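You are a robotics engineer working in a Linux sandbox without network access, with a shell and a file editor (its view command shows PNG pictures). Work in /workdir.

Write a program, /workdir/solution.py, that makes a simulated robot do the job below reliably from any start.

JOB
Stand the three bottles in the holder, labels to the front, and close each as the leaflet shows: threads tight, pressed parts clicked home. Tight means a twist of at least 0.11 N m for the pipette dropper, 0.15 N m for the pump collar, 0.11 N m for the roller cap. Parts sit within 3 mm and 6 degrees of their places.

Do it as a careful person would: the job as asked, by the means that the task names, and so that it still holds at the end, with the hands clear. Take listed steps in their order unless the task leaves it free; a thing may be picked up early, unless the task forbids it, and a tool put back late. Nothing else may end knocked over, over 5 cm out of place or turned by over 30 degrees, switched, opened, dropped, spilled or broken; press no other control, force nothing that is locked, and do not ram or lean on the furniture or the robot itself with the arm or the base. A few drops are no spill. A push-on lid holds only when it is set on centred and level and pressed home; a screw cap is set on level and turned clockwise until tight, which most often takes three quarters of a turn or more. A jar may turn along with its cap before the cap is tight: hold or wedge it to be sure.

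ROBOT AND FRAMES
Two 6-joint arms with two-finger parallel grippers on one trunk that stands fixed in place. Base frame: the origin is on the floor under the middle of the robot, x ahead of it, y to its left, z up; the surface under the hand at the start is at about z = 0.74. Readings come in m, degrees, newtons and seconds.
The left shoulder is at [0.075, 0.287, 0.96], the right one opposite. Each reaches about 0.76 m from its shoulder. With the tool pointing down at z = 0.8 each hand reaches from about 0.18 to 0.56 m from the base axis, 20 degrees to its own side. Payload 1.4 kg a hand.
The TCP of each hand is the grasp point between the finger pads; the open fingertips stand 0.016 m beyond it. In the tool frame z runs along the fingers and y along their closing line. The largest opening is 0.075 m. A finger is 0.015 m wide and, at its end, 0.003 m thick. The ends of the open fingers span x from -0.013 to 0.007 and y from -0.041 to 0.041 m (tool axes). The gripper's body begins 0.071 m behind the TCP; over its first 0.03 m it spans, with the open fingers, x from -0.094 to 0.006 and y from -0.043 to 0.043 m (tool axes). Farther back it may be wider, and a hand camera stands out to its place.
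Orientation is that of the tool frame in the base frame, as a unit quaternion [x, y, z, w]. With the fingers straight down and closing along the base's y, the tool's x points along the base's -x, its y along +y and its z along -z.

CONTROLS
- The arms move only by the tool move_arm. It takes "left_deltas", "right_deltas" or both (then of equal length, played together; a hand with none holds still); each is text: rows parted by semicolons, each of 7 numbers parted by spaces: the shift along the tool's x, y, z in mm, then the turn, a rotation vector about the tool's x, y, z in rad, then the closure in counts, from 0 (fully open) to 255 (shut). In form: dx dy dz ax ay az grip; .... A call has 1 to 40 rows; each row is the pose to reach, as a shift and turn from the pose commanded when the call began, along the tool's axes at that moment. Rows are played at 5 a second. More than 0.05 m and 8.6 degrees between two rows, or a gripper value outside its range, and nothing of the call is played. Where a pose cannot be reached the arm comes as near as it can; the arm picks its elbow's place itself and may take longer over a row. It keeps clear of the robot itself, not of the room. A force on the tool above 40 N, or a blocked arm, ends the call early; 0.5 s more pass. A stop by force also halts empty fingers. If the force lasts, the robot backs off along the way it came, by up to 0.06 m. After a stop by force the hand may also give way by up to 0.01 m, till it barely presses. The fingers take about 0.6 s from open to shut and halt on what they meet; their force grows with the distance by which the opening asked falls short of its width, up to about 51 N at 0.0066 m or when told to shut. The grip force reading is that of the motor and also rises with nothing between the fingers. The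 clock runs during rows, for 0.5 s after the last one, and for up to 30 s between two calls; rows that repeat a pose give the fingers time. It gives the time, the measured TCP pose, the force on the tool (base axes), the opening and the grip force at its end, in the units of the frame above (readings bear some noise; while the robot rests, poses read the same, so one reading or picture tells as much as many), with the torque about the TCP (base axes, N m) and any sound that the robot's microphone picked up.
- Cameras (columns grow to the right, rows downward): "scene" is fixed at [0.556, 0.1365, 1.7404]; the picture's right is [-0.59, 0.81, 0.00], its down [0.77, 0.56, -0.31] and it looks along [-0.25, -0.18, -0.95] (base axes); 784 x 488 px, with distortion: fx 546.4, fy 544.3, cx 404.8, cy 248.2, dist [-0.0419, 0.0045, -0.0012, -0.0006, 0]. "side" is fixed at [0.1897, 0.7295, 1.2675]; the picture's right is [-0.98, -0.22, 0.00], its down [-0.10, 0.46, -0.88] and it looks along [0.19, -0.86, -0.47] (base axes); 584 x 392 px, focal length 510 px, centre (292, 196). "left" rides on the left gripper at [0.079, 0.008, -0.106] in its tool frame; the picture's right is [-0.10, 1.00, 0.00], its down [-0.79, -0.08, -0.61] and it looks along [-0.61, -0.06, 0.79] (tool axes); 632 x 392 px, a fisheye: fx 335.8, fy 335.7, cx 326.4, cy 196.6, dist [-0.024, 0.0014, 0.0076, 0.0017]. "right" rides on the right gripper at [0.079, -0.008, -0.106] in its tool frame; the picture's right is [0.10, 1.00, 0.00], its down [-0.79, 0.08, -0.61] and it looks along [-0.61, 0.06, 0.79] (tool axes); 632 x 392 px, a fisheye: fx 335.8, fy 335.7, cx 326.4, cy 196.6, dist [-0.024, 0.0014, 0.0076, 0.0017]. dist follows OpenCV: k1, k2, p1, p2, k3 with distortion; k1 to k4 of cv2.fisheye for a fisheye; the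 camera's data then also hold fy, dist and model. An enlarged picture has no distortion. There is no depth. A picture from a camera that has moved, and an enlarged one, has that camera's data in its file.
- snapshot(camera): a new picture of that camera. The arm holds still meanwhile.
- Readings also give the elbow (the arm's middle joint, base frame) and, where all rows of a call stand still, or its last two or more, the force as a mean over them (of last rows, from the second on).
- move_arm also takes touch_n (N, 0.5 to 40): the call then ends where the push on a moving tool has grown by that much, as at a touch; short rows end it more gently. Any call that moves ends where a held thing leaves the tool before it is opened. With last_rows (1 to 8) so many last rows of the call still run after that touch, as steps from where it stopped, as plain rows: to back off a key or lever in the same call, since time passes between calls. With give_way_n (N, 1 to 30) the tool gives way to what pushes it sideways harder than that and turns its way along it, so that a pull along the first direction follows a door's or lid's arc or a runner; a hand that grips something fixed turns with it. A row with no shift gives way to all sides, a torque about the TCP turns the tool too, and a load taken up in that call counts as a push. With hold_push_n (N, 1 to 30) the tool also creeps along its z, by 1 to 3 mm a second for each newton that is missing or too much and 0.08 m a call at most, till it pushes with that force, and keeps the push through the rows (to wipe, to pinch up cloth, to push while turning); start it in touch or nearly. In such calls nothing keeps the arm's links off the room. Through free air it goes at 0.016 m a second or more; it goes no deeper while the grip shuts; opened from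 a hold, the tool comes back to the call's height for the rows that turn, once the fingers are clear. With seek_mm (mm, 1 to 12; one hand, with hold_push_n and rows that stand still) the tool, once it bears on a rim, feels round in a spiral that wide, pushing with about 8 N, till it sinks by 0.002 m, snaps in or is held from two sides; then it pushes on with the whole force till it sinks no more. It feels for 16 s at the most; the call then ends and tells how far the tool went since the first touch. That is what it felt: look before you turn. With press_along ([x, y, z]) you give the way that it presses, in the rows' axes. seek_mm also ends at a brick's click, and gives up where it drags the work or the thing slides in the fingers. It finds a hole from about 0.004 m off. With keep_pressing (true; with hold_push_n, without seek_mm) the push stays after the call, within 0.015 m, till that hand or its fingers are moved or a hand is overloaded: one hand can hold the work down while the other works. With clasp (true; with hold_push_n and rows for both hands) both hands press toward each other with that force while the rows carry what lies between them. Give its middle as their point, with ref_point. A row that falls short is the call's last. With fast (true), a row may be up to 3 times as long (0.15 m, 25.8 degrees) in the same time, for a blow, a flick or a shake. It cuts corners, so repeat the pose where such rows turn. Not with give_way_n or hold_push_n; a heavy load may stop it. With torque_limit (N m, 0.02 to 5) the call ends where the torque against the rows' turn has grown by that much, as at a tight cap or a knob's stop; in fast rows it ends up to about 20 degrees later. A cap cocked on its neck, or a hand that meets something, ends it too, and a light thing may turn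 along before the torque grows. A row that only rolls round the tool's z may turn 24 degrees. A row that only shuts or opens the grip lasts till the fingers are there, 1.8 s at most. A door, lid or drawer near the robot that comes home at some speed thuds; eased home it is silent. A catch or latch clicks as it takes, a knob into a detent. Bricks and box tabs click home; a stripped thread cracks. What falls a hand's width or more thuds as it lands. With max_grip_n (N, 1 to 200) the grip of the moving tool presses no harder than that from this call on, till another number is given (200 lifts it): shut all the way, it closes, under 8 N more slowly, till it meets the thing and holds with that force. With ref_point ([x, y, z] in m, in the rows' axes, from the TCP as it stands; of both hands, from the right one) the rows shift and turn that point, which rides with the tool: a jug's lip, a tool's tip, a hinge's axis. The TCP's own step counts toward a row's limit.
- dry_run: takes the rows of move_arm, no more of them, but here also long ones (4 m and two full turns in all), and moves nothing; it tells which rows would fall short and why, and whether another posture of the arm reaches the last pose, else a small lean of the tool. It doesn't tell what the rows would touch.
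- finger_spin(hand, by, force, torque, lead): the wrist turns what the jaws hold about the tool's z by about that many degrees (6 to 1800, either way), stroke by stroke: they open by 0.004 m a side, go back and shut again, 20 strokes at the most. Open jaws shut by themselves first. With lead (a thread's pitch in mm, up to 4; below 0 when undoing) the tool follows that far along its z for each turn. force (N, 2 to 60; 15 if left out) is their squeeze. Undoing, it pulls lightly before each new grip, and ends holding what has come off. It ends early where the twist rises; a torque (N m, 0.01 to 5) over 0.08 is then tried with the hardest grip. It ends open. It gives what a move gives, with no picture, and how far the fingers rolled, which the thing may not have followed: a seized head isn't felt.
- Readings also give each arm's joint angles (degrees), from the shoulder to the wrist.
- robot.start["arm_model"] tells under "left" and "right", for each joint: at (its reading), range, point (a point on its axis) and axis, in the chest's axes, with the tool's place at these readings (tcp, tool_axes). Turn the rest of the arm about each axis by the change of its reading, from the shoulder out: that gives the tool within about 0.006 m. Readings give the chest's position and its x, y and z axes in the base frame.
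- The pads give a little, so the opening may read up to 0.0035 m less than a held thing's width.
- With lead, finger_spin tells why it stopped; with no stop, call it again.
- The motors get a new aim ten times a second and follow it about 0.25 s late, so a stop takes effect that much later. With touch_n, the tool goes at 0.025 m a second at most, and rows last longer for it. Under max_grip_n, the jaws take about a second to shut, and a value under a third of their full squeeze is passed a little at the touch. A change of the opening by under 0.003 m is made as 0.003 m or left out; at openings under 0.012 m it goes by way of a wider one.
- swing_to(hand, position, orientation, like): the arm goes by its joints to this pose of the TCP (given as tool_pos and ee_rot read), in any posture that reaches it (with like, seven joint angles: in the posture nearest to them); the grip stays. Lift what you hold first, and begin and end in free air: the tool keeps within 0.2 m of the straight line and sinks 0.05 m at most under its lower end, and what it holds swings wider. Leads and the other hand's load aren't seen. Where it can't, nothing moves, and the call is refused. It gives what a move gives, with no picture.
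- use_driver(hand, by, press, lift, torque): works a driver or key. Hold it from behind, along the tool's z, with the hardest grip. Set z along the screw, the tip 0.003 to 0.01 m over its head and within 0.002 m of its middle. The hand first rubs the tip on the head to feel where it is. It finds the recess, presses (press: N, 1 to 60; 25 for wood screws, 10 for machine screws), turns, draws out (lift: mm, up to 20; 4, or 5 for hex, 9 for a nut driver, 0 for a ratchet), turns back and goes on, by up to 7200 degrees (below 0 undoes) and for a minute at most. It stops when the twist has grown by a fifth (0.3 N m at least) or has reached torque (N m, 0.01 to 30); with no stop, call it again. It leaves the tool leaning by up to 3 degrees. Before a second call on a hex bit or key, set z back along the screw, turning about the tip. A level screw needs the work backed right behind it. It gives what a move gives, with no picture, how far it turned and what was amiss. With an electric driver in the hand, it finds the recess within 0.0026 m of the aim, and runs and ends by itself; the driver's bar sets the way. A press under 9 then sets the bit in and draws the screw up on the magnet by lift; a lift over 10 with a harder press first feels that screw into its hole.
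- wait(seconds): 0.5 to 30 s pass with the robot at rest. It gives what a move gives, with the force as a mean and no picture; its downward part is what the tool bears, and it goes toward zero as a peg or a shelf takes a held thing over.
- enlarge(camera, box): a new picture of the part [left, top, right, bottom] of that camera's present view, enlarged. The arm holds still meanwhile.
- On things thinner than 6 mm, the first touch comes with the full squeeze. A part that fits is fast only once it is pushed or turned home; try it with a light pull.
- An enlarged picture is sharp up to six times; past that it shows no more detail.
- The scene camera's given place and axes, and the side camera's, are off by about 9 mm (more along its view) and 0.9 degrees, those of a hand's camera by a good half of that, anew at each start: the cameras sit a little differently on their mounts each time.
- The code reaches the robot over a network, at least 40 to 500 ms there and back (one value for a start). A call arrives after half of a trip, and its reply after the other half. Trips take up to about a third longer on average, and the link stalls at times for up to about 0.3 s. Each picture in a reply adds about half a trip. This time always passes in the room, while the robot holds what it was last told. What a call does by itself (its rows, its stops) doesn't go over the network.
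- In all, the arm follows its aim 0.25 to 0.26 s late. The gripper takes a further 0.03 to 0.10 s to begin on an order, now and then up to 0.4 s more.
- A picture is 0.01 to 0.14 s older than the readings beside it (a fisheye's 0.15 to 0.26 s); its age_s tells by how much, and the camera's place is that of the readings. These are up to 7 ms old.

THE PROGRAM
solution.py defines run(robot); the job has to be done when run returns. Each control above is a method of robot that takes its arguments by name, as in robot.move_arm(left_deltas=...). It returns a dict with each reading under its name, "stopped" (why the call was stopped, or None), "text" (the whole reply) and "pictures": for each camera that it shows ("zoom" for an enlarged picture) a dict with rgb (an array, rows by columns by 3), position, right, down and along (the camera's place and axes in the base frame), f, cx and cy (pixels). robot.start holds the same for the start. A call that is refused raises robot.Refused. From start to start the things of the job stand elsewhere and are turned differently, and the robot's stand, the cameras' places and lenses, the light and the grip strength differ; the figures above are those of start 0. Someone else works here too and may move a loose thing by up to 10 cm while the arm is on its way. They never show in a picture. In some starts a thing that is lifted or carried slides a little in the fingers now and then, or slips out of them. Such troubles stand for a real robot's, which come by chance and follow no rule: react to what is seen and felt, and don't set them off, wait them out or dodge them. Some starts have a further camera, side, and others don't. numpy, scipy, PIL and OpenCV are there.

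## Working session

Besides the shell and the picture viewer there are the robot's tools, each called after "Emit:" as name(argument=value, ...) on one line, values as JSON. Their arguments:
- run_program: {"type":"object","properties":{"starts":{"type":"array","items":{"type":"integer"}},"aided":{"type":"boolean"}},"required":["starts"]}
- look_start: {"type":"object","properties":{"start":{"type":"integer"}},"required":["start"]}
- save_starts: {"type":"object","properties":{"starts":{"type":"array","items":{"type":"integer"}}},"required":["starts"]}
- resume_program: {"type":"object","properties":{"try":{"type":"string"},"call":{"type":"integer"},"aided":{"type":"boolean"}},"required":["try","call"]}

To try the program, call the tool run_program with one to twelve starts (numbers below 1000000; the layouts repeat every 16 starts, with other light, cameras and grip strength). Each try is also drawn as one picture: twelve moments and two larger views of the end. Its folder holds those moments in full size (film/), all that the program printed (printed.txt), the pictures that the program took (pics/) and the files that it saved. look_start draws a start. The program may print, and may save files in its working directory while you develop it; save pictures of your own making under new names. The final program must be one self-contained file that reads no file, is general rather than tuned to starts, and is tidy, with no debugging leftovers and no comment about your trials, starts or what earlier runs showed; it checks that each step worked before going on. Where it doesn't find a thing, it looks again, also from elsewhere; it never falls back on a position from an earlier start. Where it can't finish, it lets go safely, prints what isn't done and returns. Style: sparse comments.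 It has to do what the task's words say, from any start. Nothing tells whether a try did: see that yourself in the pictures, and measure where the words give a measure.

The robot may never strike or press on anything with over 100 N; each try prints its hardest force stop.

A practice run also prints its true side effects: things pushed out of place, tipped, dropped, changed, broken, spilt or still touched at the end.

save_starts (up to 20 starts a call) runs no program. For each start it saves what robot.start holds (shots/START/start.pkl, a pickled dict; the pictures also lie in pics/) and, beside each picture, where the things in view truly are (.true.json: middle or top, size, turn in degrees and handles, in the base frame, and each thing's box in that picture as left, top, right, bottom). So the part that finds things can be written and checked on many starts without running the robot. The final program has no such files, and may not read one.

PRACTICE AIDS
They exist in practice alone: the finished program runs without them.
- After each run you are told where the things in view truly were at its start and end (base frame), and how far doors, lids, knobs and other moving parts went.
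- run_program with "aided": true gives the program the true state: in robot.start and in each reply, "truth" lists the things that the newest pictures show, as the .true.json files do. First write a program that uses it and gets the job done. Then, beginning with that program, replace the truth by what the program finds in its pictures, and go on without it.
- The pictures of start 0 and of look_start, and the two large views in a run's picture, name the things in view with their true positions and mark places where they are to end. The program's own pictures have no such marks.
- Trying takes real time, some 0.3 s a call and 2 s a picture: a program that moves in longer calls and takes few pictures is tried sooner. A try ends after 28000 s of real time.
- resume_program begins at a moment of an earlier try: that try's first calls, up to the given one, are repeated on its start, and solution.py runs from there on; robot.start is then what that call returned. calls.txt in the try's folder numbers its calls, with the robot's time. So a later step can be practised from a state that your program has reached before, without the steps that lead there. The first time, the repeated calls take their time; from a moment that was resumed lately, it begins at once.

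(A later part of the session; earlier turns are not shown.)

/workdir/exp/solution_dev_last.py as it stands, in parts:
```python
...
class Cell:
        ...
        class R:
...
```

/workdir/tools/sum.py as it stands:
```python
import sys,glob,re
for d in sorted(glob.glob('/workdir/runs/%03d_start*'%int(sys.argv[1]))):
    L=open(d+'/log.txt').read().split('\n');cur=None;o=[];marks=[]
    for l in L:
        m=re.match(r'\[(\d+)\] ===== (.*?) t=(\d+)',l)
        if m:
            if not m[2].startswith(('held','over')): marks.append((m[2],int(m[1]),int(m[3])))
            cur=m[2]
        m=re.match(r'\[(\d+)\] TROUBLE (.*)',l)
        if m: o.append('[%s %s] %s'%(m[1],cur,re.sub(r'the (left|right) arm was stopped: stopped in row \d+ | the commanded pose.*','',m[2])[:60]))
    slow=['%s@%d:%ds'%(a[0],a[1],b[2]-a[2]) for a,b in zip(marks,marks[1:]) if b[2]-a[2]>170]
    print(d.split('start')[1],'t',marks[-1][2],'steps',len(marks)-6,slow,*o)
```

View /workdir/v/a.jpg

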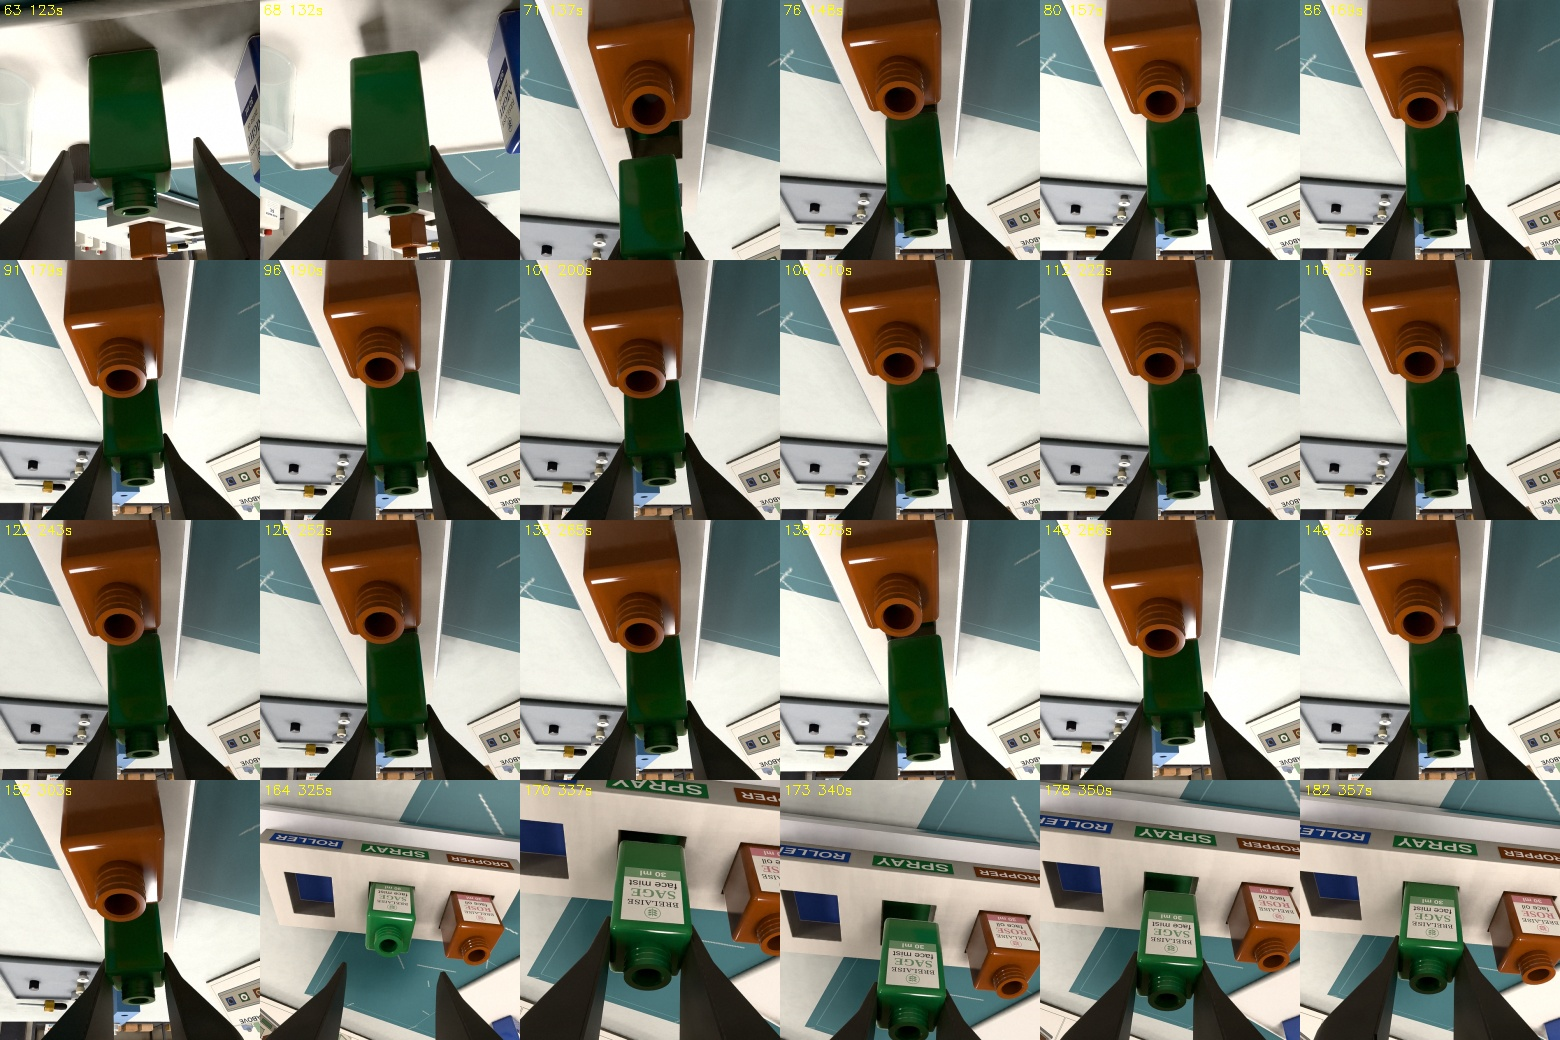

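```bash
cd /workdir && sed -n 130,400p src/j_hands.py | grep -v "#D$"
```

```text
            break


def line_up(cell, arm, seat, turn, aim):
    """Holds the part over its seat so that the shoulder alone can swing it in, to a point beside the mouth's middle."""
    part, joints = arm.held, ALL_BUT_ENDS if arm.grasp.hold.side else WRIST
    reach = norm((part.place() - arm.chain.base)[:2])
    gap, per_mm = max(14, seat.clear - seat.entry + 8), SHOULDER_ONLY / reach
    if part.name == "cover" and reach < 375:
        # So near the shoulder the arc is too flat to get past the button, so it begins round that.
        gap = 11
        if seat.offset(part)[2] > seat.clear - 6:
            come_over(cell, arm, seat, turn)
    blind, square = 0, False
    for attempt in range(6):
        if not square:
            arm.follow(arm.line(arm.tool_at(arm.reach(seat.pose(seat.entry, turn) @ inv(part.local)) - gap * per_mm), 8))
        lacking = seat.entry + gap - seat.offset(part)[2]
        if lacking > 7 and joints == WRIST:
            arm.follow(arm.steps(arm.q, arm.q - (lacking + 3) * per_mm, 5))
        q = arm.nudged(apply(part.local, [0, 0, seat.lip]), seat.mouth() + aim, sorted({1, *joints}))
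        arm.settle(q - gap * per_mm, joints)
        blind = 0 if look_at_mouth(cell, arm, seat) else blind + 1
        if blind > 1 or (attempt and seat.offset(part)[2] < seat.entry - 2):
            raise Failed("the %s can't be lined up over its seat" % part.name)
        askew, leeway = rotvec(inv(seat.pose(0, turn)) @ part.pose()), 1 + 0.35 * attempt
        square = norm(askew[:2]) < 4.5 * DEG * leeway and abs(askew[2]) * seat.keyed < 1.4 * DEG * leeway
        if square and not blind and norm(landing(arm, seat) - aim) < seat.play * leeway:
            break


def look_at_mouth(cell, arm, seat):
    part = arm.held
    return all(cell.look(arm, (seat.mouth() + part.centre()) / 2, 1.3 * part.span, seat.base, part))


def swing_in(arm, seat, depth):
    """Lowers the part by the shoulder while friction holds the other joints."""
    held = arm.aim_for(arm.q)
    lip = apply(arm.held.local, [0, 0, seat.lip])
    fall = arm.nudged(lip, seat.mouth() - depth * UP, [1])[1] - arm.q[1]
    ramp = np.linspace(LEAD[1], LEAD[1] + 0.2 * DEG + fall, 4 + int(abs(fall) / (0.8 * DEG)))
    arm.play([held + SHOULDER_ONLY * x for x in (*ramp, ramp[-1])])


def rub(arm):
    """Rocks the wrist all ways while the part bears lightly on a bevel, so that it slides off it into the mouth."""
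    middle = arm.aim_for(arm.q, 2) + SHOULDER_ONLY * LEAD[1]
    sizes = [3.0, 4.0, *np.linspace(4.5, 2, 9), 0, 0]
    arm.play([middle + size * FRICTION * [0, 0, 0, np.cos(2.6 * i), np.sin(2.6 * i), 0] for i, size in enumerate(sizes)],
             fast=True)
    arm.joints.forget(1.0, np.array([0, 1, 1, 0, 0, 1]))


def likeliest_mouth(misses, ray):
    """Where the mouth is, from where it is seen, given the places at which the part came down on the rim.
    The flatter the camera's ray, the less sure is the way along it."""
    grid = np.array([[x, y, 0] for x in np.linspace(-5, 5, 51) for y in np.linspace(-5, 5, 51)])
    along = 2.2 * ray[:2] * norm(ray[:2]) ** 3
    chance = np.exp(-0.5 * (grid[:, :2] @ np.linalg.inv(0.7 * np.eye(2) + np.outer(along, along)) * grid[:, :2]).sum(1))
    for miss in misses:
        chance *= 1 - 0.85 * np.exp(-0.5 * ((grid - miss)[:, :2] ** 2).sum(1) / 0.7 ** 2)
    return grid[chance.argmax()]


def choose_turn(cell, arm, seat, last=None):
    """The best turn of the held part about its axis at the seat, and the height at which it is let go."""
    turns = seat_turns(seat, arm.grasp.hold)
    costs, rises = seating_costs(arm, cell.room(arm.held), seat, arm.grasp.hold, arm.held.local, turns)
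    if last:
        costs += 2 * np.abs(wrap(turns - last[0]))
    if not (last or np.isfinite(costs.min())):
        raise Failed("the %s can't go to its seat the way it is held" % arm.held.name)
    return (turns[costs.argmin()], rises[costs.argmin()]) if np.isfinite(costs.min()) else last


def set_in(cell, arm, seat):
    """Gets the held part into its seat. Where it lands on the rim, that tells how far off it is."""
    part, way = arm.held, choose_turn(cell, arm, seat)
    if not carry_to(cell, arm, seat.pose(seat.clear + 22, way[0])):
        raise Failed("the %s isn't seen in the fingers" % part.name)
    if not cell.look(arm, seat.mouth(), 170, cell.holder, *[seat.base] * (seat.base is not cell.holder))[-1]:
        seat.base.lose()
        raise Failed("the %s isn't where it was" % seat.base.name)
    cell.clicked, misses, swerve, blocked = False, [], np.zeros(3), 0
    while len(misses) + 4 * blocked < 8:
        turn, rise = way = choose_turn(cell, arm, seat, way)
        line_up(cell, arm, seat, turn, likeliest_mouth(misses, unit(part.centre() - arm.camera.place())) - swerve)
        expected = landing(arm, seat)
        swing_in(arm, seat, min(max(7, seat.entry - seat.caught + 4), seat.entry - rise + 1))
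        if seat.offset(part)[2] > seat.caught - 1 and not cell.clicked:
            rub(arm)
        look_at_mouth(cell, arm, seat)
        if cell.clicked or (seat.offset(part)[2] < seat.caught and norm(seat.offset(part)[:2]) < 7):
            return sink(arm, seat, turn, max(rise, seat.rest))
        if seat.offset(part)[2] > seat.entry + 4:
            blocked += 1
            continue
        seen = landed = seat.pose()[:3, :3] @ (seat.offset(part) * [1, 1, 0])
        if seat.offset(part)[2] > seat.caught:
            part.doubt_size(arm.camera, 0.02 * (part.name == CLEAR))
            seat.assume_height(part, seat.entry - 0.3, 0.6)
            landed = seat.pose()[:3, :3] @ (seat.offset(part) * [1, 1, 0])
        swerve += 0.5 * bool(misses) * (np.clip(seen - expected, -2, 2) - swerve)
        misses = [miss + landed - seen for miss in (*misses, seen)]
    if part.name in TWO_WAY and arm.grasp.hold.side:
        part.rename_axes([np.pi, 0, 0], part.middle)
    raise Failed("the %s doesn't go in" % part.name)


def sink(arm, seat, turn, rise):
    """Lowers the part along the seat's axis, a stretch at a time, until it is near a height."""
    part = arm.held
    while seat.offset(part)[2] > rise + 12:
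        before = seat.offset(part)[2]
        arm.follow(arm.line(seat.pose(max(rise + 3, before - 20), turn) @ inv(part.local), 5))
        if seat.offset(part)[2] > before - 5:
            rub(arm)
        if seat.offset(part)[2] > before - 3:
            raise Failed("the %s sticks on its way in" % part.name)
    bear_down(arm, seat.offset(part)[2] - rise, 3.5 * (rise <= seat.rest), 2)
    if rise <= seat.rest and seat.offset(part)[2] > rise + 2.5:
        rub(arm)


def bear_down(arm, way, force, rows):
    """Goes straight down by some way and then pushes."""
    path = arm.line(raised(arm.tool.pose(), -max(way, 0.1)), 5)
    goal = path[-1]
    aims = arm.led(path) if way > 4 or not force else []
    arm.play(aims + [arm.aim_for(goal, force)] * rows)
    return goal


def press(cell, arm, seat):
    """Gives the held part short pushes, each firmer than the last, until there is a click."""
    goal = bear_down(arm, seat.offset(arm.held)[2], 8, 2)
    with suppress(Failed):
        for force in (18, 25, 31, 37, 42, 47, 51):
            if cell.clicked:
                break
            arm.play([arm.aim_for(goal, f) for f in (14, force, force, 12, 6)], fast=True)
        arm.play([arm.aim_for(goal)] * 2)
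    if seat.offset(arm.held)[2] > seat.entry - 1:
        bear_down(arm, seat.offset(arm.held)[2] - 1, 2, 2)
    if seat.offset(arm.held)[2] > seat.entry and not cell.clicked:
        raise Failed("the %s came out again" % arm.held.name)


def press_in_place(cell, part, seat):
    """Presses a part that sits loose in its seat, held so high that the fingertips stay off what is under it."""
    grasp = plan_strokes(cell, part, 0)[0]
    grasp.hold = copy(grasp.hold)
    grasp.hold.height += 1.2
    take_hold(cell, grasp)
    cell.clicked = False
    press(cell, grasp.arm, seat)
    leave_in(cell, grasp.arm, seat)


def release(arm, parent):
    grasp, part = arm.grasp, arm.held
    part.attach(parent)
    arm.grasp = None
    let_go(arm, grasp.hold.opening)
    return part


def withdraw(cell, arm, part):
    arm.follow(arm.steps(arm.q, cell.lifted(arm, arm.q, part.top() + 10), 10))
    if in_sight(arm, part):
        check(cell, arm, part, 1.3, *[part.parent] * isinstance(part.parent, Thing))


def in_sight(arm, part):
    x, y, z = apply(inv(arm.camera.pose()), part.centre())
    return abs(y) < 0.62 * z and abs(x) < 1.2 * z


def leave_in(cell, arm, seat):
    side = arm.grasp.hold.side
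    part = release(arm, seat.base)
    part.fastened = cell.clicked and part.name in PRESSED
    if side:
        part.put(seat.base, seat.local @ pose([0, 0, seat.rest], rot_z(bearing(part.local[:3, 0]))), doubt(0.7, 2.5, 1.5, 2))
    part.loosen(doubt(0.5, 1.0, 1.0, 1.0))
    withdraw(cell, arm, part)


def put_down(cell, arm, T, anyhow=False):
    """Puts the held part down at a pose on a tray or the table."""
    part = arm.held
    part.moves += 1
    carry_to(cell, arm, raised(T, 25))
    floor = TRAY_FLOOR if cell.in_tray(T[:3, 3]) else TABLE
    T = raised(T, floor - apply(T, part.hull)[:, 2].min())
    arm.follow(arm.line(raised(T, 6) @ inv(part.local), 8))
    bear_down(arm, part.place()[2] - T[2, 3] + 1, 3, 3)
    if part.bottom() > floor + 9 and not anyhow:
        raise Failed("something keeps the %s from going down" % part.name)
    release(arm, cell.belief.room)
    if stands(T):
        part.local = pose([*part.place()[:2], part.bottom()], rot_z(bearing(part.local[:3, 0])))
    part.loosen(cell.slip(part) / 4)
    withdraw(cell, arm, part)


def turn_by(arm, part, angle):
    """Turns the gripped closure clockwise along its thread with a light push, and reads the twist that this takes."""
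    start, axis = arm.tool.pose(), part.place()
    angles = np.linspace(0, angle, int(abs(angle) / (13 * DEG)) + 2)[1:]
    path = [arm.reach(raised(turned(start, -a * UP, axis), -a * THREAD)) for a in angles]
    aims = arm.led(path, 3)
    arm.play(aims + aims[-1:], fast=True)
    return arm.torque[2]


def stroke(arm, part, sweep, far, twists):
    """Turns the closure until it is well past tight or the sweep is used up, in small steps once the twist rises."""
    done, tight = 0.0, SCREWED[part.name]
    while done < sweep - DEG and not part.fastened:
        rising = max(twists[1:][-4:], default=-1) - min(twists) > 0.09
        angle = 8 * DEG if rising else min(sweep - done, sweep if far else sweep / (int(sweep / (55 * DEG)) + 1))
        twists.append(turn_by(arm, part, angle))
        done += angle
        excess = np.array(twists[-8:]) - min(twists) - tight
        part.fastened = excess[-1] > 0.1 or (excess > 0).sum() >= 4
    return done


def screw(cell, part, seat):
    """Screws a closure down stroke by stroke. The grip is so light that it slips before the thread can strip."""
    grasp, sweep = plan_strokes(cell, part, np.pi)
    arm, twists, bias = grasp.arm, [WRIST_FRICTION], np.zeros(6)
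    reach_for(cell, grasp)
    if not seat.has(part):
        raise Failed("the %s isn't on its thread" % part.name)
    for _ in range(int(7 * np.pi / sweep)):
        grip(grasp)
        done = stroke(arm, part, sweep, seat.offset(part)[2] > 1.3 + sweep * THREAD, twists)
        let_go(arm, grasp.hold.opening)
        part.local = raised(part.local, -min(done * THREAD, max(0, seat.offset(part)[2])))
        part.loosen(doubt(0.3, 0.7, 0.7, 0))
        if part.fastened:
            break
        path = [arm.reach(grasp.tool(-a)) for a in np.linspace(done, 0, int(done / (20 * DEG)) + 2)[1:]]
        arm.play([aim + bias for aim in arm.led(path + path[-1:] * 2)], fast=True)
        bias -= 0.7 * (arm.q - path[-1])
        check(cell, arm, part, 1.3, part.parent)
        close_in(cell, grasp, 4.0)
    withdraw(cell, arm, part)
```

```bash
cd /workdir && python3 - <<'E'
import numpy as np
# holder x,y,yaw ; brown, green, blue x,y,yaw  (true end states of run 058)
D={1016:[(392,3,-97),(403,66,-99),(395,3,-97),(388,-61,-99)],
1017:[(469,-193,124),(502,-249,121),(466,-195,123),(430,-142,122)],
1018:[(478,-116,-64),(454,-57,-67),(481,-114,-64),(510,-172,-67)],
1019:[(586,-122,-85),(584,-58,-87),(589,-122,-85),(596,-186,-86)],
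1020:[(499,60,-11),(437,76,-14),(499,63,-11),(562,51,-13)],
1021:[(417,-61,-34),(366,-22,-36),(419,-57,-34),(473,-94,-36)],
1022:[(522,-71,150),(576,-106,148),(520,-74,149),(465,-43,148)],
1023:[(513,33,-66),(491,93,-69),(517,35,-67),(542,-24,-68)],
1024:[(390,-100,-134),(437,-56,-136),(393,-102,-134),(349,-149,-136)],
1025:[(476,-91,113),(497,-151,110),(472,-92,113),(448,-33,110)],
1026:[(391,-190,-172),(455,-186,-175),(391,-194,-172),(328,-203,-174)],
1027:[(493,-75,-154),(553,-50,-156),(495,-79,-154),(438,-107,-156)]}
for s,(h,*B) in D.items():
    a=np.radians(h[2]);R=np.array([[np.cos(a),np.sin(a)],[-np.sin(a),np.cos(a)]])
    print(s,[ (tuple(np.round(R@(np.array(b[:2])-h[:2]),1)),b[2]-h[2]) for b in B].__repr__().replace('np.float64',''))
E
grep -n "POCKET\|IN_HOLDER" src/e_things.py | head; for r in 50 52 54 56 57; do echo == $r; python3 tools/sum.py $r | cut -c1-260; done
```

```text
1016 [(((-63.9), (3.2)), -2), (((-0.4), (3.0)), 0), (((64.0), (3.8)), -2)]
1017 [(((-64.9), (4.0)), -3), (((0.0), (3.6)), -1), (((64.1), (3.8)), -2)]
1018 [(((-63.5), (4.3)), -3), (((-0.5), (3.6)), 0), (((64.4), (4.2)), -3)]
1019 [(((-63.9), (3.6)), -2), (((0.3), (3.0)), 0), (((64.6), (4.4)), -1)]
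1020 [(((-63.9), (3.9)), -3), (((-0.6), (2.9)), 0), (((63.6), (3.2)), -2)]
1021 [(((-64.1), (3.8)), -2), (((-0.6), (4.4)), 0), (((64.9), (4.0)), -2)]
1022 [(((-64.3), (3.3)), -2), (((0.2), (3.6)), -1), (((63.4), (4.3)), -2)]
1023 [(((-63.8), (4.3)), -3), (((-0.2), (4.5)), -1), (((63.9), (3.3)), -2)]
1024 [(((-64.3), (3.2)), -2), (((-0.6), (3.5)), 0), (((63.7), (4.5)), -2)]
1025 [(((-63.4), (4.1)), -3), (((0.6), (4.1)), 0), (((64.3), (3.1)), -3)]
1026 [(((-63.9), (4.9)), -3), (((0.6), (4.0)), 0), (((64.2), (4.1)), -2)]
1027 [(((-64.9), (3.8)), -2), (((-0.0), (4.5)), 0), (((63.5), (4.7)), -2)]
4:POCKET_FLOOR, HOLDER_TOP, POCKET_PITCH = 14.0, 36.0, 65.0
30:                    hollows=[Box([x - 17.95, -17.95, POCKET_FLOOR - 1.1], [x + 17.95, 17.95, HOLDER_TOP])
31:                             for x in (-POCKET_PITCH, 0, POCKET_PITCH)]),
51:BOTTLES = {"brown bottle": -POCKET_PITCH, "green bottle": 0.0, "blue bottle": POCKET_PITCH}
205:        depth = HOLDER_TOP - POCKET_FLOOR
206:        return Seat(things["holder"], [BOTTLES[name], 0, POCKET_FLOOR], 0, depth, depth - 4, depth, 0, 0.6, keyed=True)
== 50
117 t 904 steps 15 []
118 t 900 steps 16 []
119 t 912 steps 15 []
121 t 930 steps 15 []
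122 t 905 steps 16 [] [314 collar] (right hand): the held thing left the tool;
128 t 838 steps 15 []
129 t 1685 steps 21 [] [130 held blue bottle] (left hand): the held thing left the tool; [158 held blue bottle] (right hand): the held thing left the tool; [539 over cover] the cover doesn't go in [584 held cover] (right hand): the held thing left the tool;
130 t 997 steps 14 []
131 t 883 steps 14 []
132 t 1219 steps 18 []
139 t 1137 steps 18 [] [434 collar] (right hand): the held thing left the tool; [449 collar] (right hand): the held thing left the tool;
140 t 1532 steps 23 [] [353 collar] (left hand): the held thing left the tool; [371 collar] (left hand): the held thing left the tool; [516 ball] the ball isn't where it should be [543 held ball] the blue bottle isn't where it was
== 52
133 t 1072 steps 16 []
134 t 993 steps 16 []
135 t 894 steps 15 []
136 t 873 steps 14 []
137 t 1300 steps 18 ['cover@438:249s'] [60 held brown bottle] the brown bottle isn't where it should be [568 cover] the cover is nowhere to be seen
138 t 1929 steps 18 ['cover@369:239s', 'cover@481:341s', 'button@765:316s'] [461 over cover] the cover doesn't go in [475 cover] the cover isn't where it should be [643 cover] the cover is nowhere to be seen [885 button] the button is nowhere to be seen
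141 t 837 steps 14 []
142 t 1162 steps 17 []
144 t 825 steps 15 []
146 t 935 steps 14 []
147 t 1025 steps 14 []
159 t 1372 steps 18 [] [303 dropper] (left hand): the held thing left the tool;
== 54
145 t 1078 steps 14 []
148 t 1067 steps 18 []
149 t 1056 steps 16 [] [48 held brown bottle] the right arm was stopped: the fingers are empty
150 t 933 steps 16 []
151 t 963 steps 15 []
152 t 946 steps 15 [] [300 button] the button isn't where it should be
153 t 930 steps 15 []
154 t 1041 steps 15 []
155 t 1179 steps 16 []
156 t 1205 steps 15 [] [389 over button] the button came out again [433 button] the button isn't where it should be [464 button] the button isn't where it should be [479 button] the button isn't where it should be [502 held button] (right hand): the held thing
157 t 925 steps 14 []
158 t 1302 steps 17 []
== 56
160 t 909 steps 15 []
161 t 982 steps 15 [] [373 ball] the ball isn't where it should be
162 t 1096 steps 15 [] [378 ball] the ball isn't where it should be
163 t 957 steps 14 []
164 t 1108 steps 18 []
165 t 978 steps 16 [] [175 held dropper] (right hand): the held thing left the tool; [210 over dropper] the dropper sticks on its way in
166 t 868 steps 16 []
167 t 918 steps 16 [] [318 collar] (right hand): the held thing left the tool;
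168 t 1070 steps 18 [] [148 held dropper] (left hand): the held thing left the tool; [274 collar] the collar isn't where it should be [354 collar] (right hand): the held thing left the tool;
169 t 947 steps 16 []
170 t 1041 steps 16 [] [341 collar] (right hand): the held thing left the tool;
175 t 1473 steps 19 ['wiper@206:195s'] [145 wiper] the fingers missed the dropper [200 held wiper] the wiper isn't where it should be
== 57
171 t 1087 steps 16 []
172 t 1248 steps 15 []
173 t 837 steps 14 []
174 t 1079 steps 17 []
176 t 1024 steps 15 []
177 t 1131 steps 14 []
178 t 886 steps 14 []
179 t 911 steps 15 [] [179 dropper] the dropper isn't where it should be
180 t 1061 steps 18 []
181 t 991 steps 15 []
182 t 1130 steps 16 []
191 t 1557 steps 20 [] [163 wiper] the fingers don't get round the dropper
```

```bash
cd /workdir && grep -v "#D$" src/g_plan.py
```

```text
# ---------------------------------------------------------------- planning

SPINS = np.arange(36) * 10 * DEG
LEANS = np.array([-36, -30, -24, -17, -9, 0, 8, 15, 22, 28, 34, 40, 46]) * DEG
# With more lean than this, the gripper's body meets the table before a lying part does.
FLATTEST = 34 * DEG
BANKS = np.array([0, -16, 16, -30, 30]) * DEG

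# The hand as boxes (x from, x to, y from, y to, z from, z to), with y to either side; a finger's y counts from its pad.
FINGER_BOXES = np.array([[-9, 6, 0, 3.5, 11, TIP], [-14, 6, 0, 4.5, 6, 11], [-23, 6, 0, 6.5, -4, 6],
                         [-32, 6, 0, 9, -14, -4], [-48, 7, 0, 16, -30, -14], [-70, 8, 0, 26, -55, -30]], float)
BODY_BOXES = np.array([[-100, 12, 0, 62, -135, -52], [-92, 4, 0, 48, -240, -135],
                       [60, 112, 0, 30, -142, -90], [0, 70, 0, 22, -150, -105]], float)
CORNERS = np.array([[x, y, z] for x in (0, 1) for y in (2, 3) for z in (4, 5)])


def hand_boxes(opening):
    return np.vstack([FINGER_BOXES + np.array([0, 0, 1, 1, 0, 0]) * opening / 2, BODY_BOXES])


def hand_corners(T, opening):
    corners = hand_boxes(opening)[:, CORNERS]
    return apply(T, np.concatenate([corners, corners * [1, -1, 1]], 1))


class Room:
    """What a hand has to keep clear of: the things, the table, and the leaflet that leans back behind the things."""

    def __init__(self, things, without=()):
        resting = [t for t in things if t.known and not isinstance(t.parent.parent, Joints)]
        self.points = np.vstack([t.points() for t in resting if t not in without] + [np.zeros((1, 3))])
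        self.tree = cKDTree(self.points)
        self.backs = np.array([[*t.centre()[:2], apply(t.pose(), t.hull)[:, 0].max()] for t in resting] + [[0, 0, 0]])
        self.least_back = min([back for t, back in zip(resting, self.backs[:, 2]) if t.name in FIXTURES] + [700])
        corners = [apply(t.pose(), t.hull)[:, :2] for t in resting if t.name in FIXTURES] or [np.eye(3, 2)]
        self.fence = cv2.convexHull(np.vstack(corners).astype(np.float32))

    def within(self, point):
        """How far a point lies inside the piece of table that holder and trays span; beyond it other things may stand."""
        return cv2.pointPolygonTest(self.fence, (float(point[0]), float(point[1])), True)

    def leaflet_gap(self, P):
        near = np.linalg.norm(self.backs[:, :2] - P[0, :2], axis=1) < 150
        foot = self.backs[near, 2].max(initial=self.least_back) + 25
        return (foot + 0.36 * (P[:, 2] - TABLE) - P[:, 0]).min()

    def blinds(self, arm, T):
        """Whether something would stand between the hand's camera and its fingers."""
        line = np.linspace(arm.mount[:3, 3], [0, 0, TIP - 6], 22)[:-3]
        return self.tree.query(apply(T, line))[0].min() < 5

    def clearance(self, T, opening):
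        """The least gap round the hand, and the height of its body over the table."""
        boxes, corners = hand_boxes(opening), hand_corners(T, opening)
        P = apply(inv(T), self.points[self.points[:, 2] > corners[..., 2].min() - 9])
        P[:, 1] = np.abs(P[:, 1])
        P = P[(P[:, 1] < 72) & (np.abs(P[:, 0] - 6) < 116) & (P[:, 2] < 26), None]
        outside = np.maximum(boxes[:, ::2] - P, P - boxes[:, 1::2])
        gaps = np.linalg.norm(np.maximum(outside, 0), axis=2) + np.minimum(outside.max(2), 0)
        tips, body = corners[:4, :, 2].min() - TABLE, corners[4:, :, 2].min() - TABLE
        return min(gaps.min(initial=20), tips + 2, body - 9, self.leaflet_gap(corners.reshape(-1, 3))), body


class Grasp:
    """An arm's hold on a part, with the hand's spin about the upright, its lean and its bank."""

    def __init__(self, arm, part, hold, spin, lean, bank=0.0):
        self.arm, self.part, self.hold, self.spin, self.lean, self.bank = arm, part, hold, spin, lean, bank

    def tool(self, turn=0.0):
        return self.hold.tool(self.part.pose(), self.spin + turn, self.lean, self.bank)

    def pad(self):
        return self.hold.pad(self.part.pose())

    def width(self):
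        """A square bottle is wider when it is taken with a bank."""
        return self.hold.width + 22 * abs(self.bank) * (self.part.name in BOTTLES)


def trunk_gap(T):
    """How far the gripper's housing stays from the stand that carries the shoulders."""
    x, y, z = hand_corners(T, 0)[len(FINGER_BOXES):].reshape(-1, 3).T
    return np.sqrt((x - 44) ** 2 + np.maximum(np.abs(y) - 403, 0) ** 2 + np.maximum(z - 815, 0) ** 2).min() - 130


def strain(arm, T):
    """What it costs the arm to take a pose; without end if it can't."""
    q = arm.solve(T)
    room = -1 if q is None else arm.chain.room(q) / DEG
    gap = trunk_gap(T) if room >= 0.5 and T[0, 3] < 420 else np.inf
    if room < 0.5 or gap < 0:
        return np.inf
    near_end = 0.1 * max(0, 13 - room) + 6 * max(0, 3.5 - room) + 0.01 * max(0, 25 - gap) ** 2
    stretch = np.interp(q[2] / DEG, [-62, -44, -30], [3.5, 0.5, 0])
    return near_end + stretch + 0.25 * q[5] ** 2 + 0.3 * q[4] ** 2


def posture_cost(arm, room, T, opening, lift):
    cost = strain(arm, T)
    if np.isfinite(cost):
        cost = max(cost, strain(arm, raised(T, lift)))
    if np.isfinite(cost):
        gap, body = room.clearance(T, opening)
        cost += np.inf if gap < -3 else 0.06 * max(0, 9 - gap) ** 2 + 8 * max(0, 1.5 - gap)
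        cost += 0.0008 * max(0, 60 - body) ** 2
    return cost


def lean_cost(lean):
    return ((lean - 12 * DEG) / (17 * DEG)) ** 2


def spin_costs(arm, room, T, hold, lean, lift, spins=SPINS):
    return np.array([posture_cost(arm, room, hold.tool(T, spin, lean), hold.opening, lift) for spin in spins])


def seating_costs(arm, room, seat, hold, in_hand, turns):
    """What it costs to bring a part to its seat at each turn about its axis, and at what height it is let go.
    Held from the side, it may go in part way only."""
    highest = max(seat.rest, seat.entry - np.clip(0.6 * seat.entry, 4, 26))
    rises = np.linspace(seat.rest, highest, 2 + int((highest - seat.rest) / 15)) if hold.side else np.zeros(1)
    costs = np.array([[posture_cost(arm, room, seat.pose(rise, turn) @ inv(in_hand), hold.opening, seat.clear + 22 - rise)
                       + 0.08 * rise for turn in turns] for rise in rises])
    eye = apply(inv(in_hand), arm.mount[:3, 3]) - hold.height * UP
    flat_view = np.clip(1.2 * (19 - np.arcsin(abs(unit(eye)[2])) / DEG), 0, 8) * (seat.play < 0.7 and not seat.keyed)
    return costs.min(0) + flat_view, rises[costs.argmin(0)]


def seat_turns(seat, hold):
    return SPINS if not seat.keyed else SPINS[::9] if hold.side else SPINS[:1]


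def lift_for(part):
    return 14 + (max(0, part.parent.top() - part.bottom()) if isinstance(part.parent, Thing) else 0)


def rested(part, hold, spot, turn=0.0):
    """The part's pose when it is put down level, the way up that it is held, with its hold over the spot."""
    heading = bearing(part.pose()[:3, 2 if hold.side else 0]) + turn
    T = pose(R=rot_z(heading) @ rot([0, hold.side * np.pi / 2, 0]))
    return shifted(T, spot - [*hold.pad(T)[:2], apply(T, part.hull)[:, 2].min()])


def tipped(T, grasp):
    """A lying pose, tipped by as much as the grasp's lean is too great for the table."""
    excess = max(0, grasp.lean - FLATTEST) * grasp.hold.side
    return T @ turned(np.eye(4), [0, excess * np.cos(grasp.spin), 0], grasp.hold.height * UP)


def free_turns(room, part, hold, spot):
    return np.array([room.tree.query(apply(rested(part, hold, spot, a), part.skin[::5]))[0].min() > 9 for a in SPINS])


def taking_cost(room, grasp):
    """What it costs to take a part so. A lying part is taken with a bank where that is much easier."""
    arm, hold, part = grasp.arm, grasp.hold, grasp.part
    options = []
    for bank in BANKS if hold.side else BANKS[:1]:
        grasp.bank = bank
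        openings = grasp.width() + np.array([13, 1][:1 + hold.side])
        cost = max(posture_cost(arm, room, grasp.tool(), opening, lift_for(part)) for opening in openings) + 16 * abs(bank)
        options.append((cost + 5 * (np.isfinite(cost) and room.blinds(arm, grasp.tool())), bank))
    cost, grasp.bank = min(options)
    failed = [g for g in part.setbacks if g.hold is hold]
    return cost + sum(10 * hold.side + 2.5 * (g.arm is arm and abs(g.lean - grasp.lean) < 0.1) for g in failed)


def standing_costs(arm, room, hold, in_hand, spots):
    """The least cost of standing a bottle on its foot from a side hold, and its pose there. It may be let go
    a little short of upright, and rocks the rest of the way."""
    best = np.inf, None
    spots = [spot for spot in spots if np.linalg.norm((room.points - spot)[:, :2], axis=1).min() > 30]
    for tilt in (0, 9 * DEG) if in_hand[2, 2] < -0.3 else ():
        leaning = pose(14 * tilt * UP, rot(tilt * unit(np.cross(UP, in_hand[2, :3]))))
        for T in (pose(spot, rot_z(turn)) @ leaning for spot in spots for turn in SPINS):
            tool = T @ inv(in_hand)
            cost = posture_cost(arm, room, tool, hold.opening, 25) + 9 * tilt
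            if cost < best[0]:
                cost += np.clip(-room.within(apply(tool, [0, 0, -130])) / 15, 0, 6)
                best = min(best, (cost, T), key=lambda option: option[0])
    return best


def plan_carry(cell, part, without=(), aside=False):
    """The cost, the grasp to take a part with, and where to put it down if it doesn't go straight to its seat."""
    room, seat, spots = cell.room(part, *without), cell.seats[part.name], cell.spots(part, not aside)
    T = part.pose() if stands(part.pose()) else unrolled(part.pose())
    ways = [(arm, hold, lean) for arm in cell.arms for hold in part.holds() for lean in LEANS if hold.side or lean > -0.2]
    here, there = np.full((2, len(ways), len(SPINS)), np.inf)
    fallen, grasps, stood = part.name in BOTTLES and not stands(T), {}, {}
    for i, (arm, hold, lean) in enumerate(ways):
        for s in np.arange(len(SPINS))[hold.spins]:
            grasps[i, s] = Grasp(arm, part, hold, SPINS[s], lean)
            here[i, s] = taking_cost(room, grasps[i, s])
            in_hand = inv(hold.tool(T, SPINS[s], lean)) @ T
            if fallen:
                there[i, s], stood[i, s] = standing_costs(arm, room, hold, in_hand, spots[not aside:])
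            elif not (seat.base.home or seat.base is cell.holder):
                there[i, s] = 0
            elif s == 0 or hold.side or seat.keyed:
                there[i, s] = seating_costs(arm, room, seat, hold, in_hand, seat_turns(seat, hold))[0].min()
            else:
                there[i, s] = there[i, 0]
        for costs in (here, there):
            costs[i] += (hold.cost + lean_cost(lean) * (0.3 if hold.side else 1)) / 2
    direct = here + there + (np.inf if aside and not fallen else 0)
    best = direct.min(), direct.argmin(), None
    relay = best[0] > 4 + here.min() + there.min() and (part.name != "pump" or not stands(T))
    there[[hold.side and lean > FLATTEST for _, hold, lean in ways]] = np.inf
    for spot in spots if relay else ():
        free = {hold: free_turns(room, part, hold, spot) for hold in part.holds()}
        middle = np.full(here.shape, np.inf)
        for i, (arm, hold, lean) in enumerate(ways):
            if free[hold].any() and np.isfinite(min(here[i].min(), there[i].min())):
                down = min(lean, FLATTEST) if hold.side else lean
                middle[i] = spin_costs(arm, room, rested(part, hold, spot), hold, down, 14) + lean_cost(lean) / 2
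        allowed = np.array([np.where(free[hold], 0, np.inf) for _, hold, _ in ways])
        for k in range(len(SPINS)):
            first, second = (ends + np.roll(middle, -k, 1) for ends in (here + allowed[:, k, None], there))
            cost = first.min() + second.min() + 4 + 3 * (not cell.in_tray(spot)) + 1.5 * part.moves
            if cost < best[0]:
                best = cost, first.argmin(), (spot, SPINS[k])
    cost, (way, s), via = best[0], divmod(best[1], len(SPINS)), best[2]
    grasp = grasps[way, s]
    return cost, grasp, tipped(rested(part, grasp.hold, *via), grasp) if via else stood.get((way, s))


def plan_leg(cell, part):
    """The next carry on a part's way to its seat. That may be to set aside a neighbour that is in the way."""
    cost, *leg = plan_carry(cell, part)
    mine = cKDTree(part.points())
    for other in cell.things.values():
        gap = mine.query(other.points())[0].min() if other.loose() and other is not part else np.inf
        leans_on = gap < 3.5 and not stands(other.pose()) and other.centre()[2] > part.centre()[2]
        if leans_on or (gap < 20 and cost > 14 and plan_carry(cell, part, [other])[0] < cost - 10):
            price, *aside = plan_carry(cell, other, aside=True)
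            if price < cost + 25 * leans_on:
                return aside
    if not np.isfinite(cost):
        raise Stuck("no arm can take the %s to its place" % part.name)
    return leg


def plan_strokes(cell, part, most):
    """A grasp from above, and the sweep that turns the part farthest from there at little strain, up to most."""
    room, hold, best = cell.room(part), HOLDS[part.name][0], (np.inf,)
    for arm in cell.arms:
        for lean in LEANS[LEANS >= 0]:
            costs = np.full(len(SPINS), np.inf)
            costs[hold.spins] = spin_costs(arm, room, part.pose(), hold, lean, 30, SPINS[hold.spins])
            for n in range(4, 1 + round(most / SPINS[1])) if most else [0]:
                cost = np.max([np.roll(costs, k) for k in range(n + 1)], 0) + lean_cost(lean) + 40 / (n + 1)
                if cost.min() < best[0]:
                    best = cost.min(), Grasp(arm, part, hold, SPINS[cost.argmin()], lean), n * SPINS[1]
    if len(best) == 1:
        raise Failed("no arm can fasten the %s" % part.name)
    return best[1:]
```

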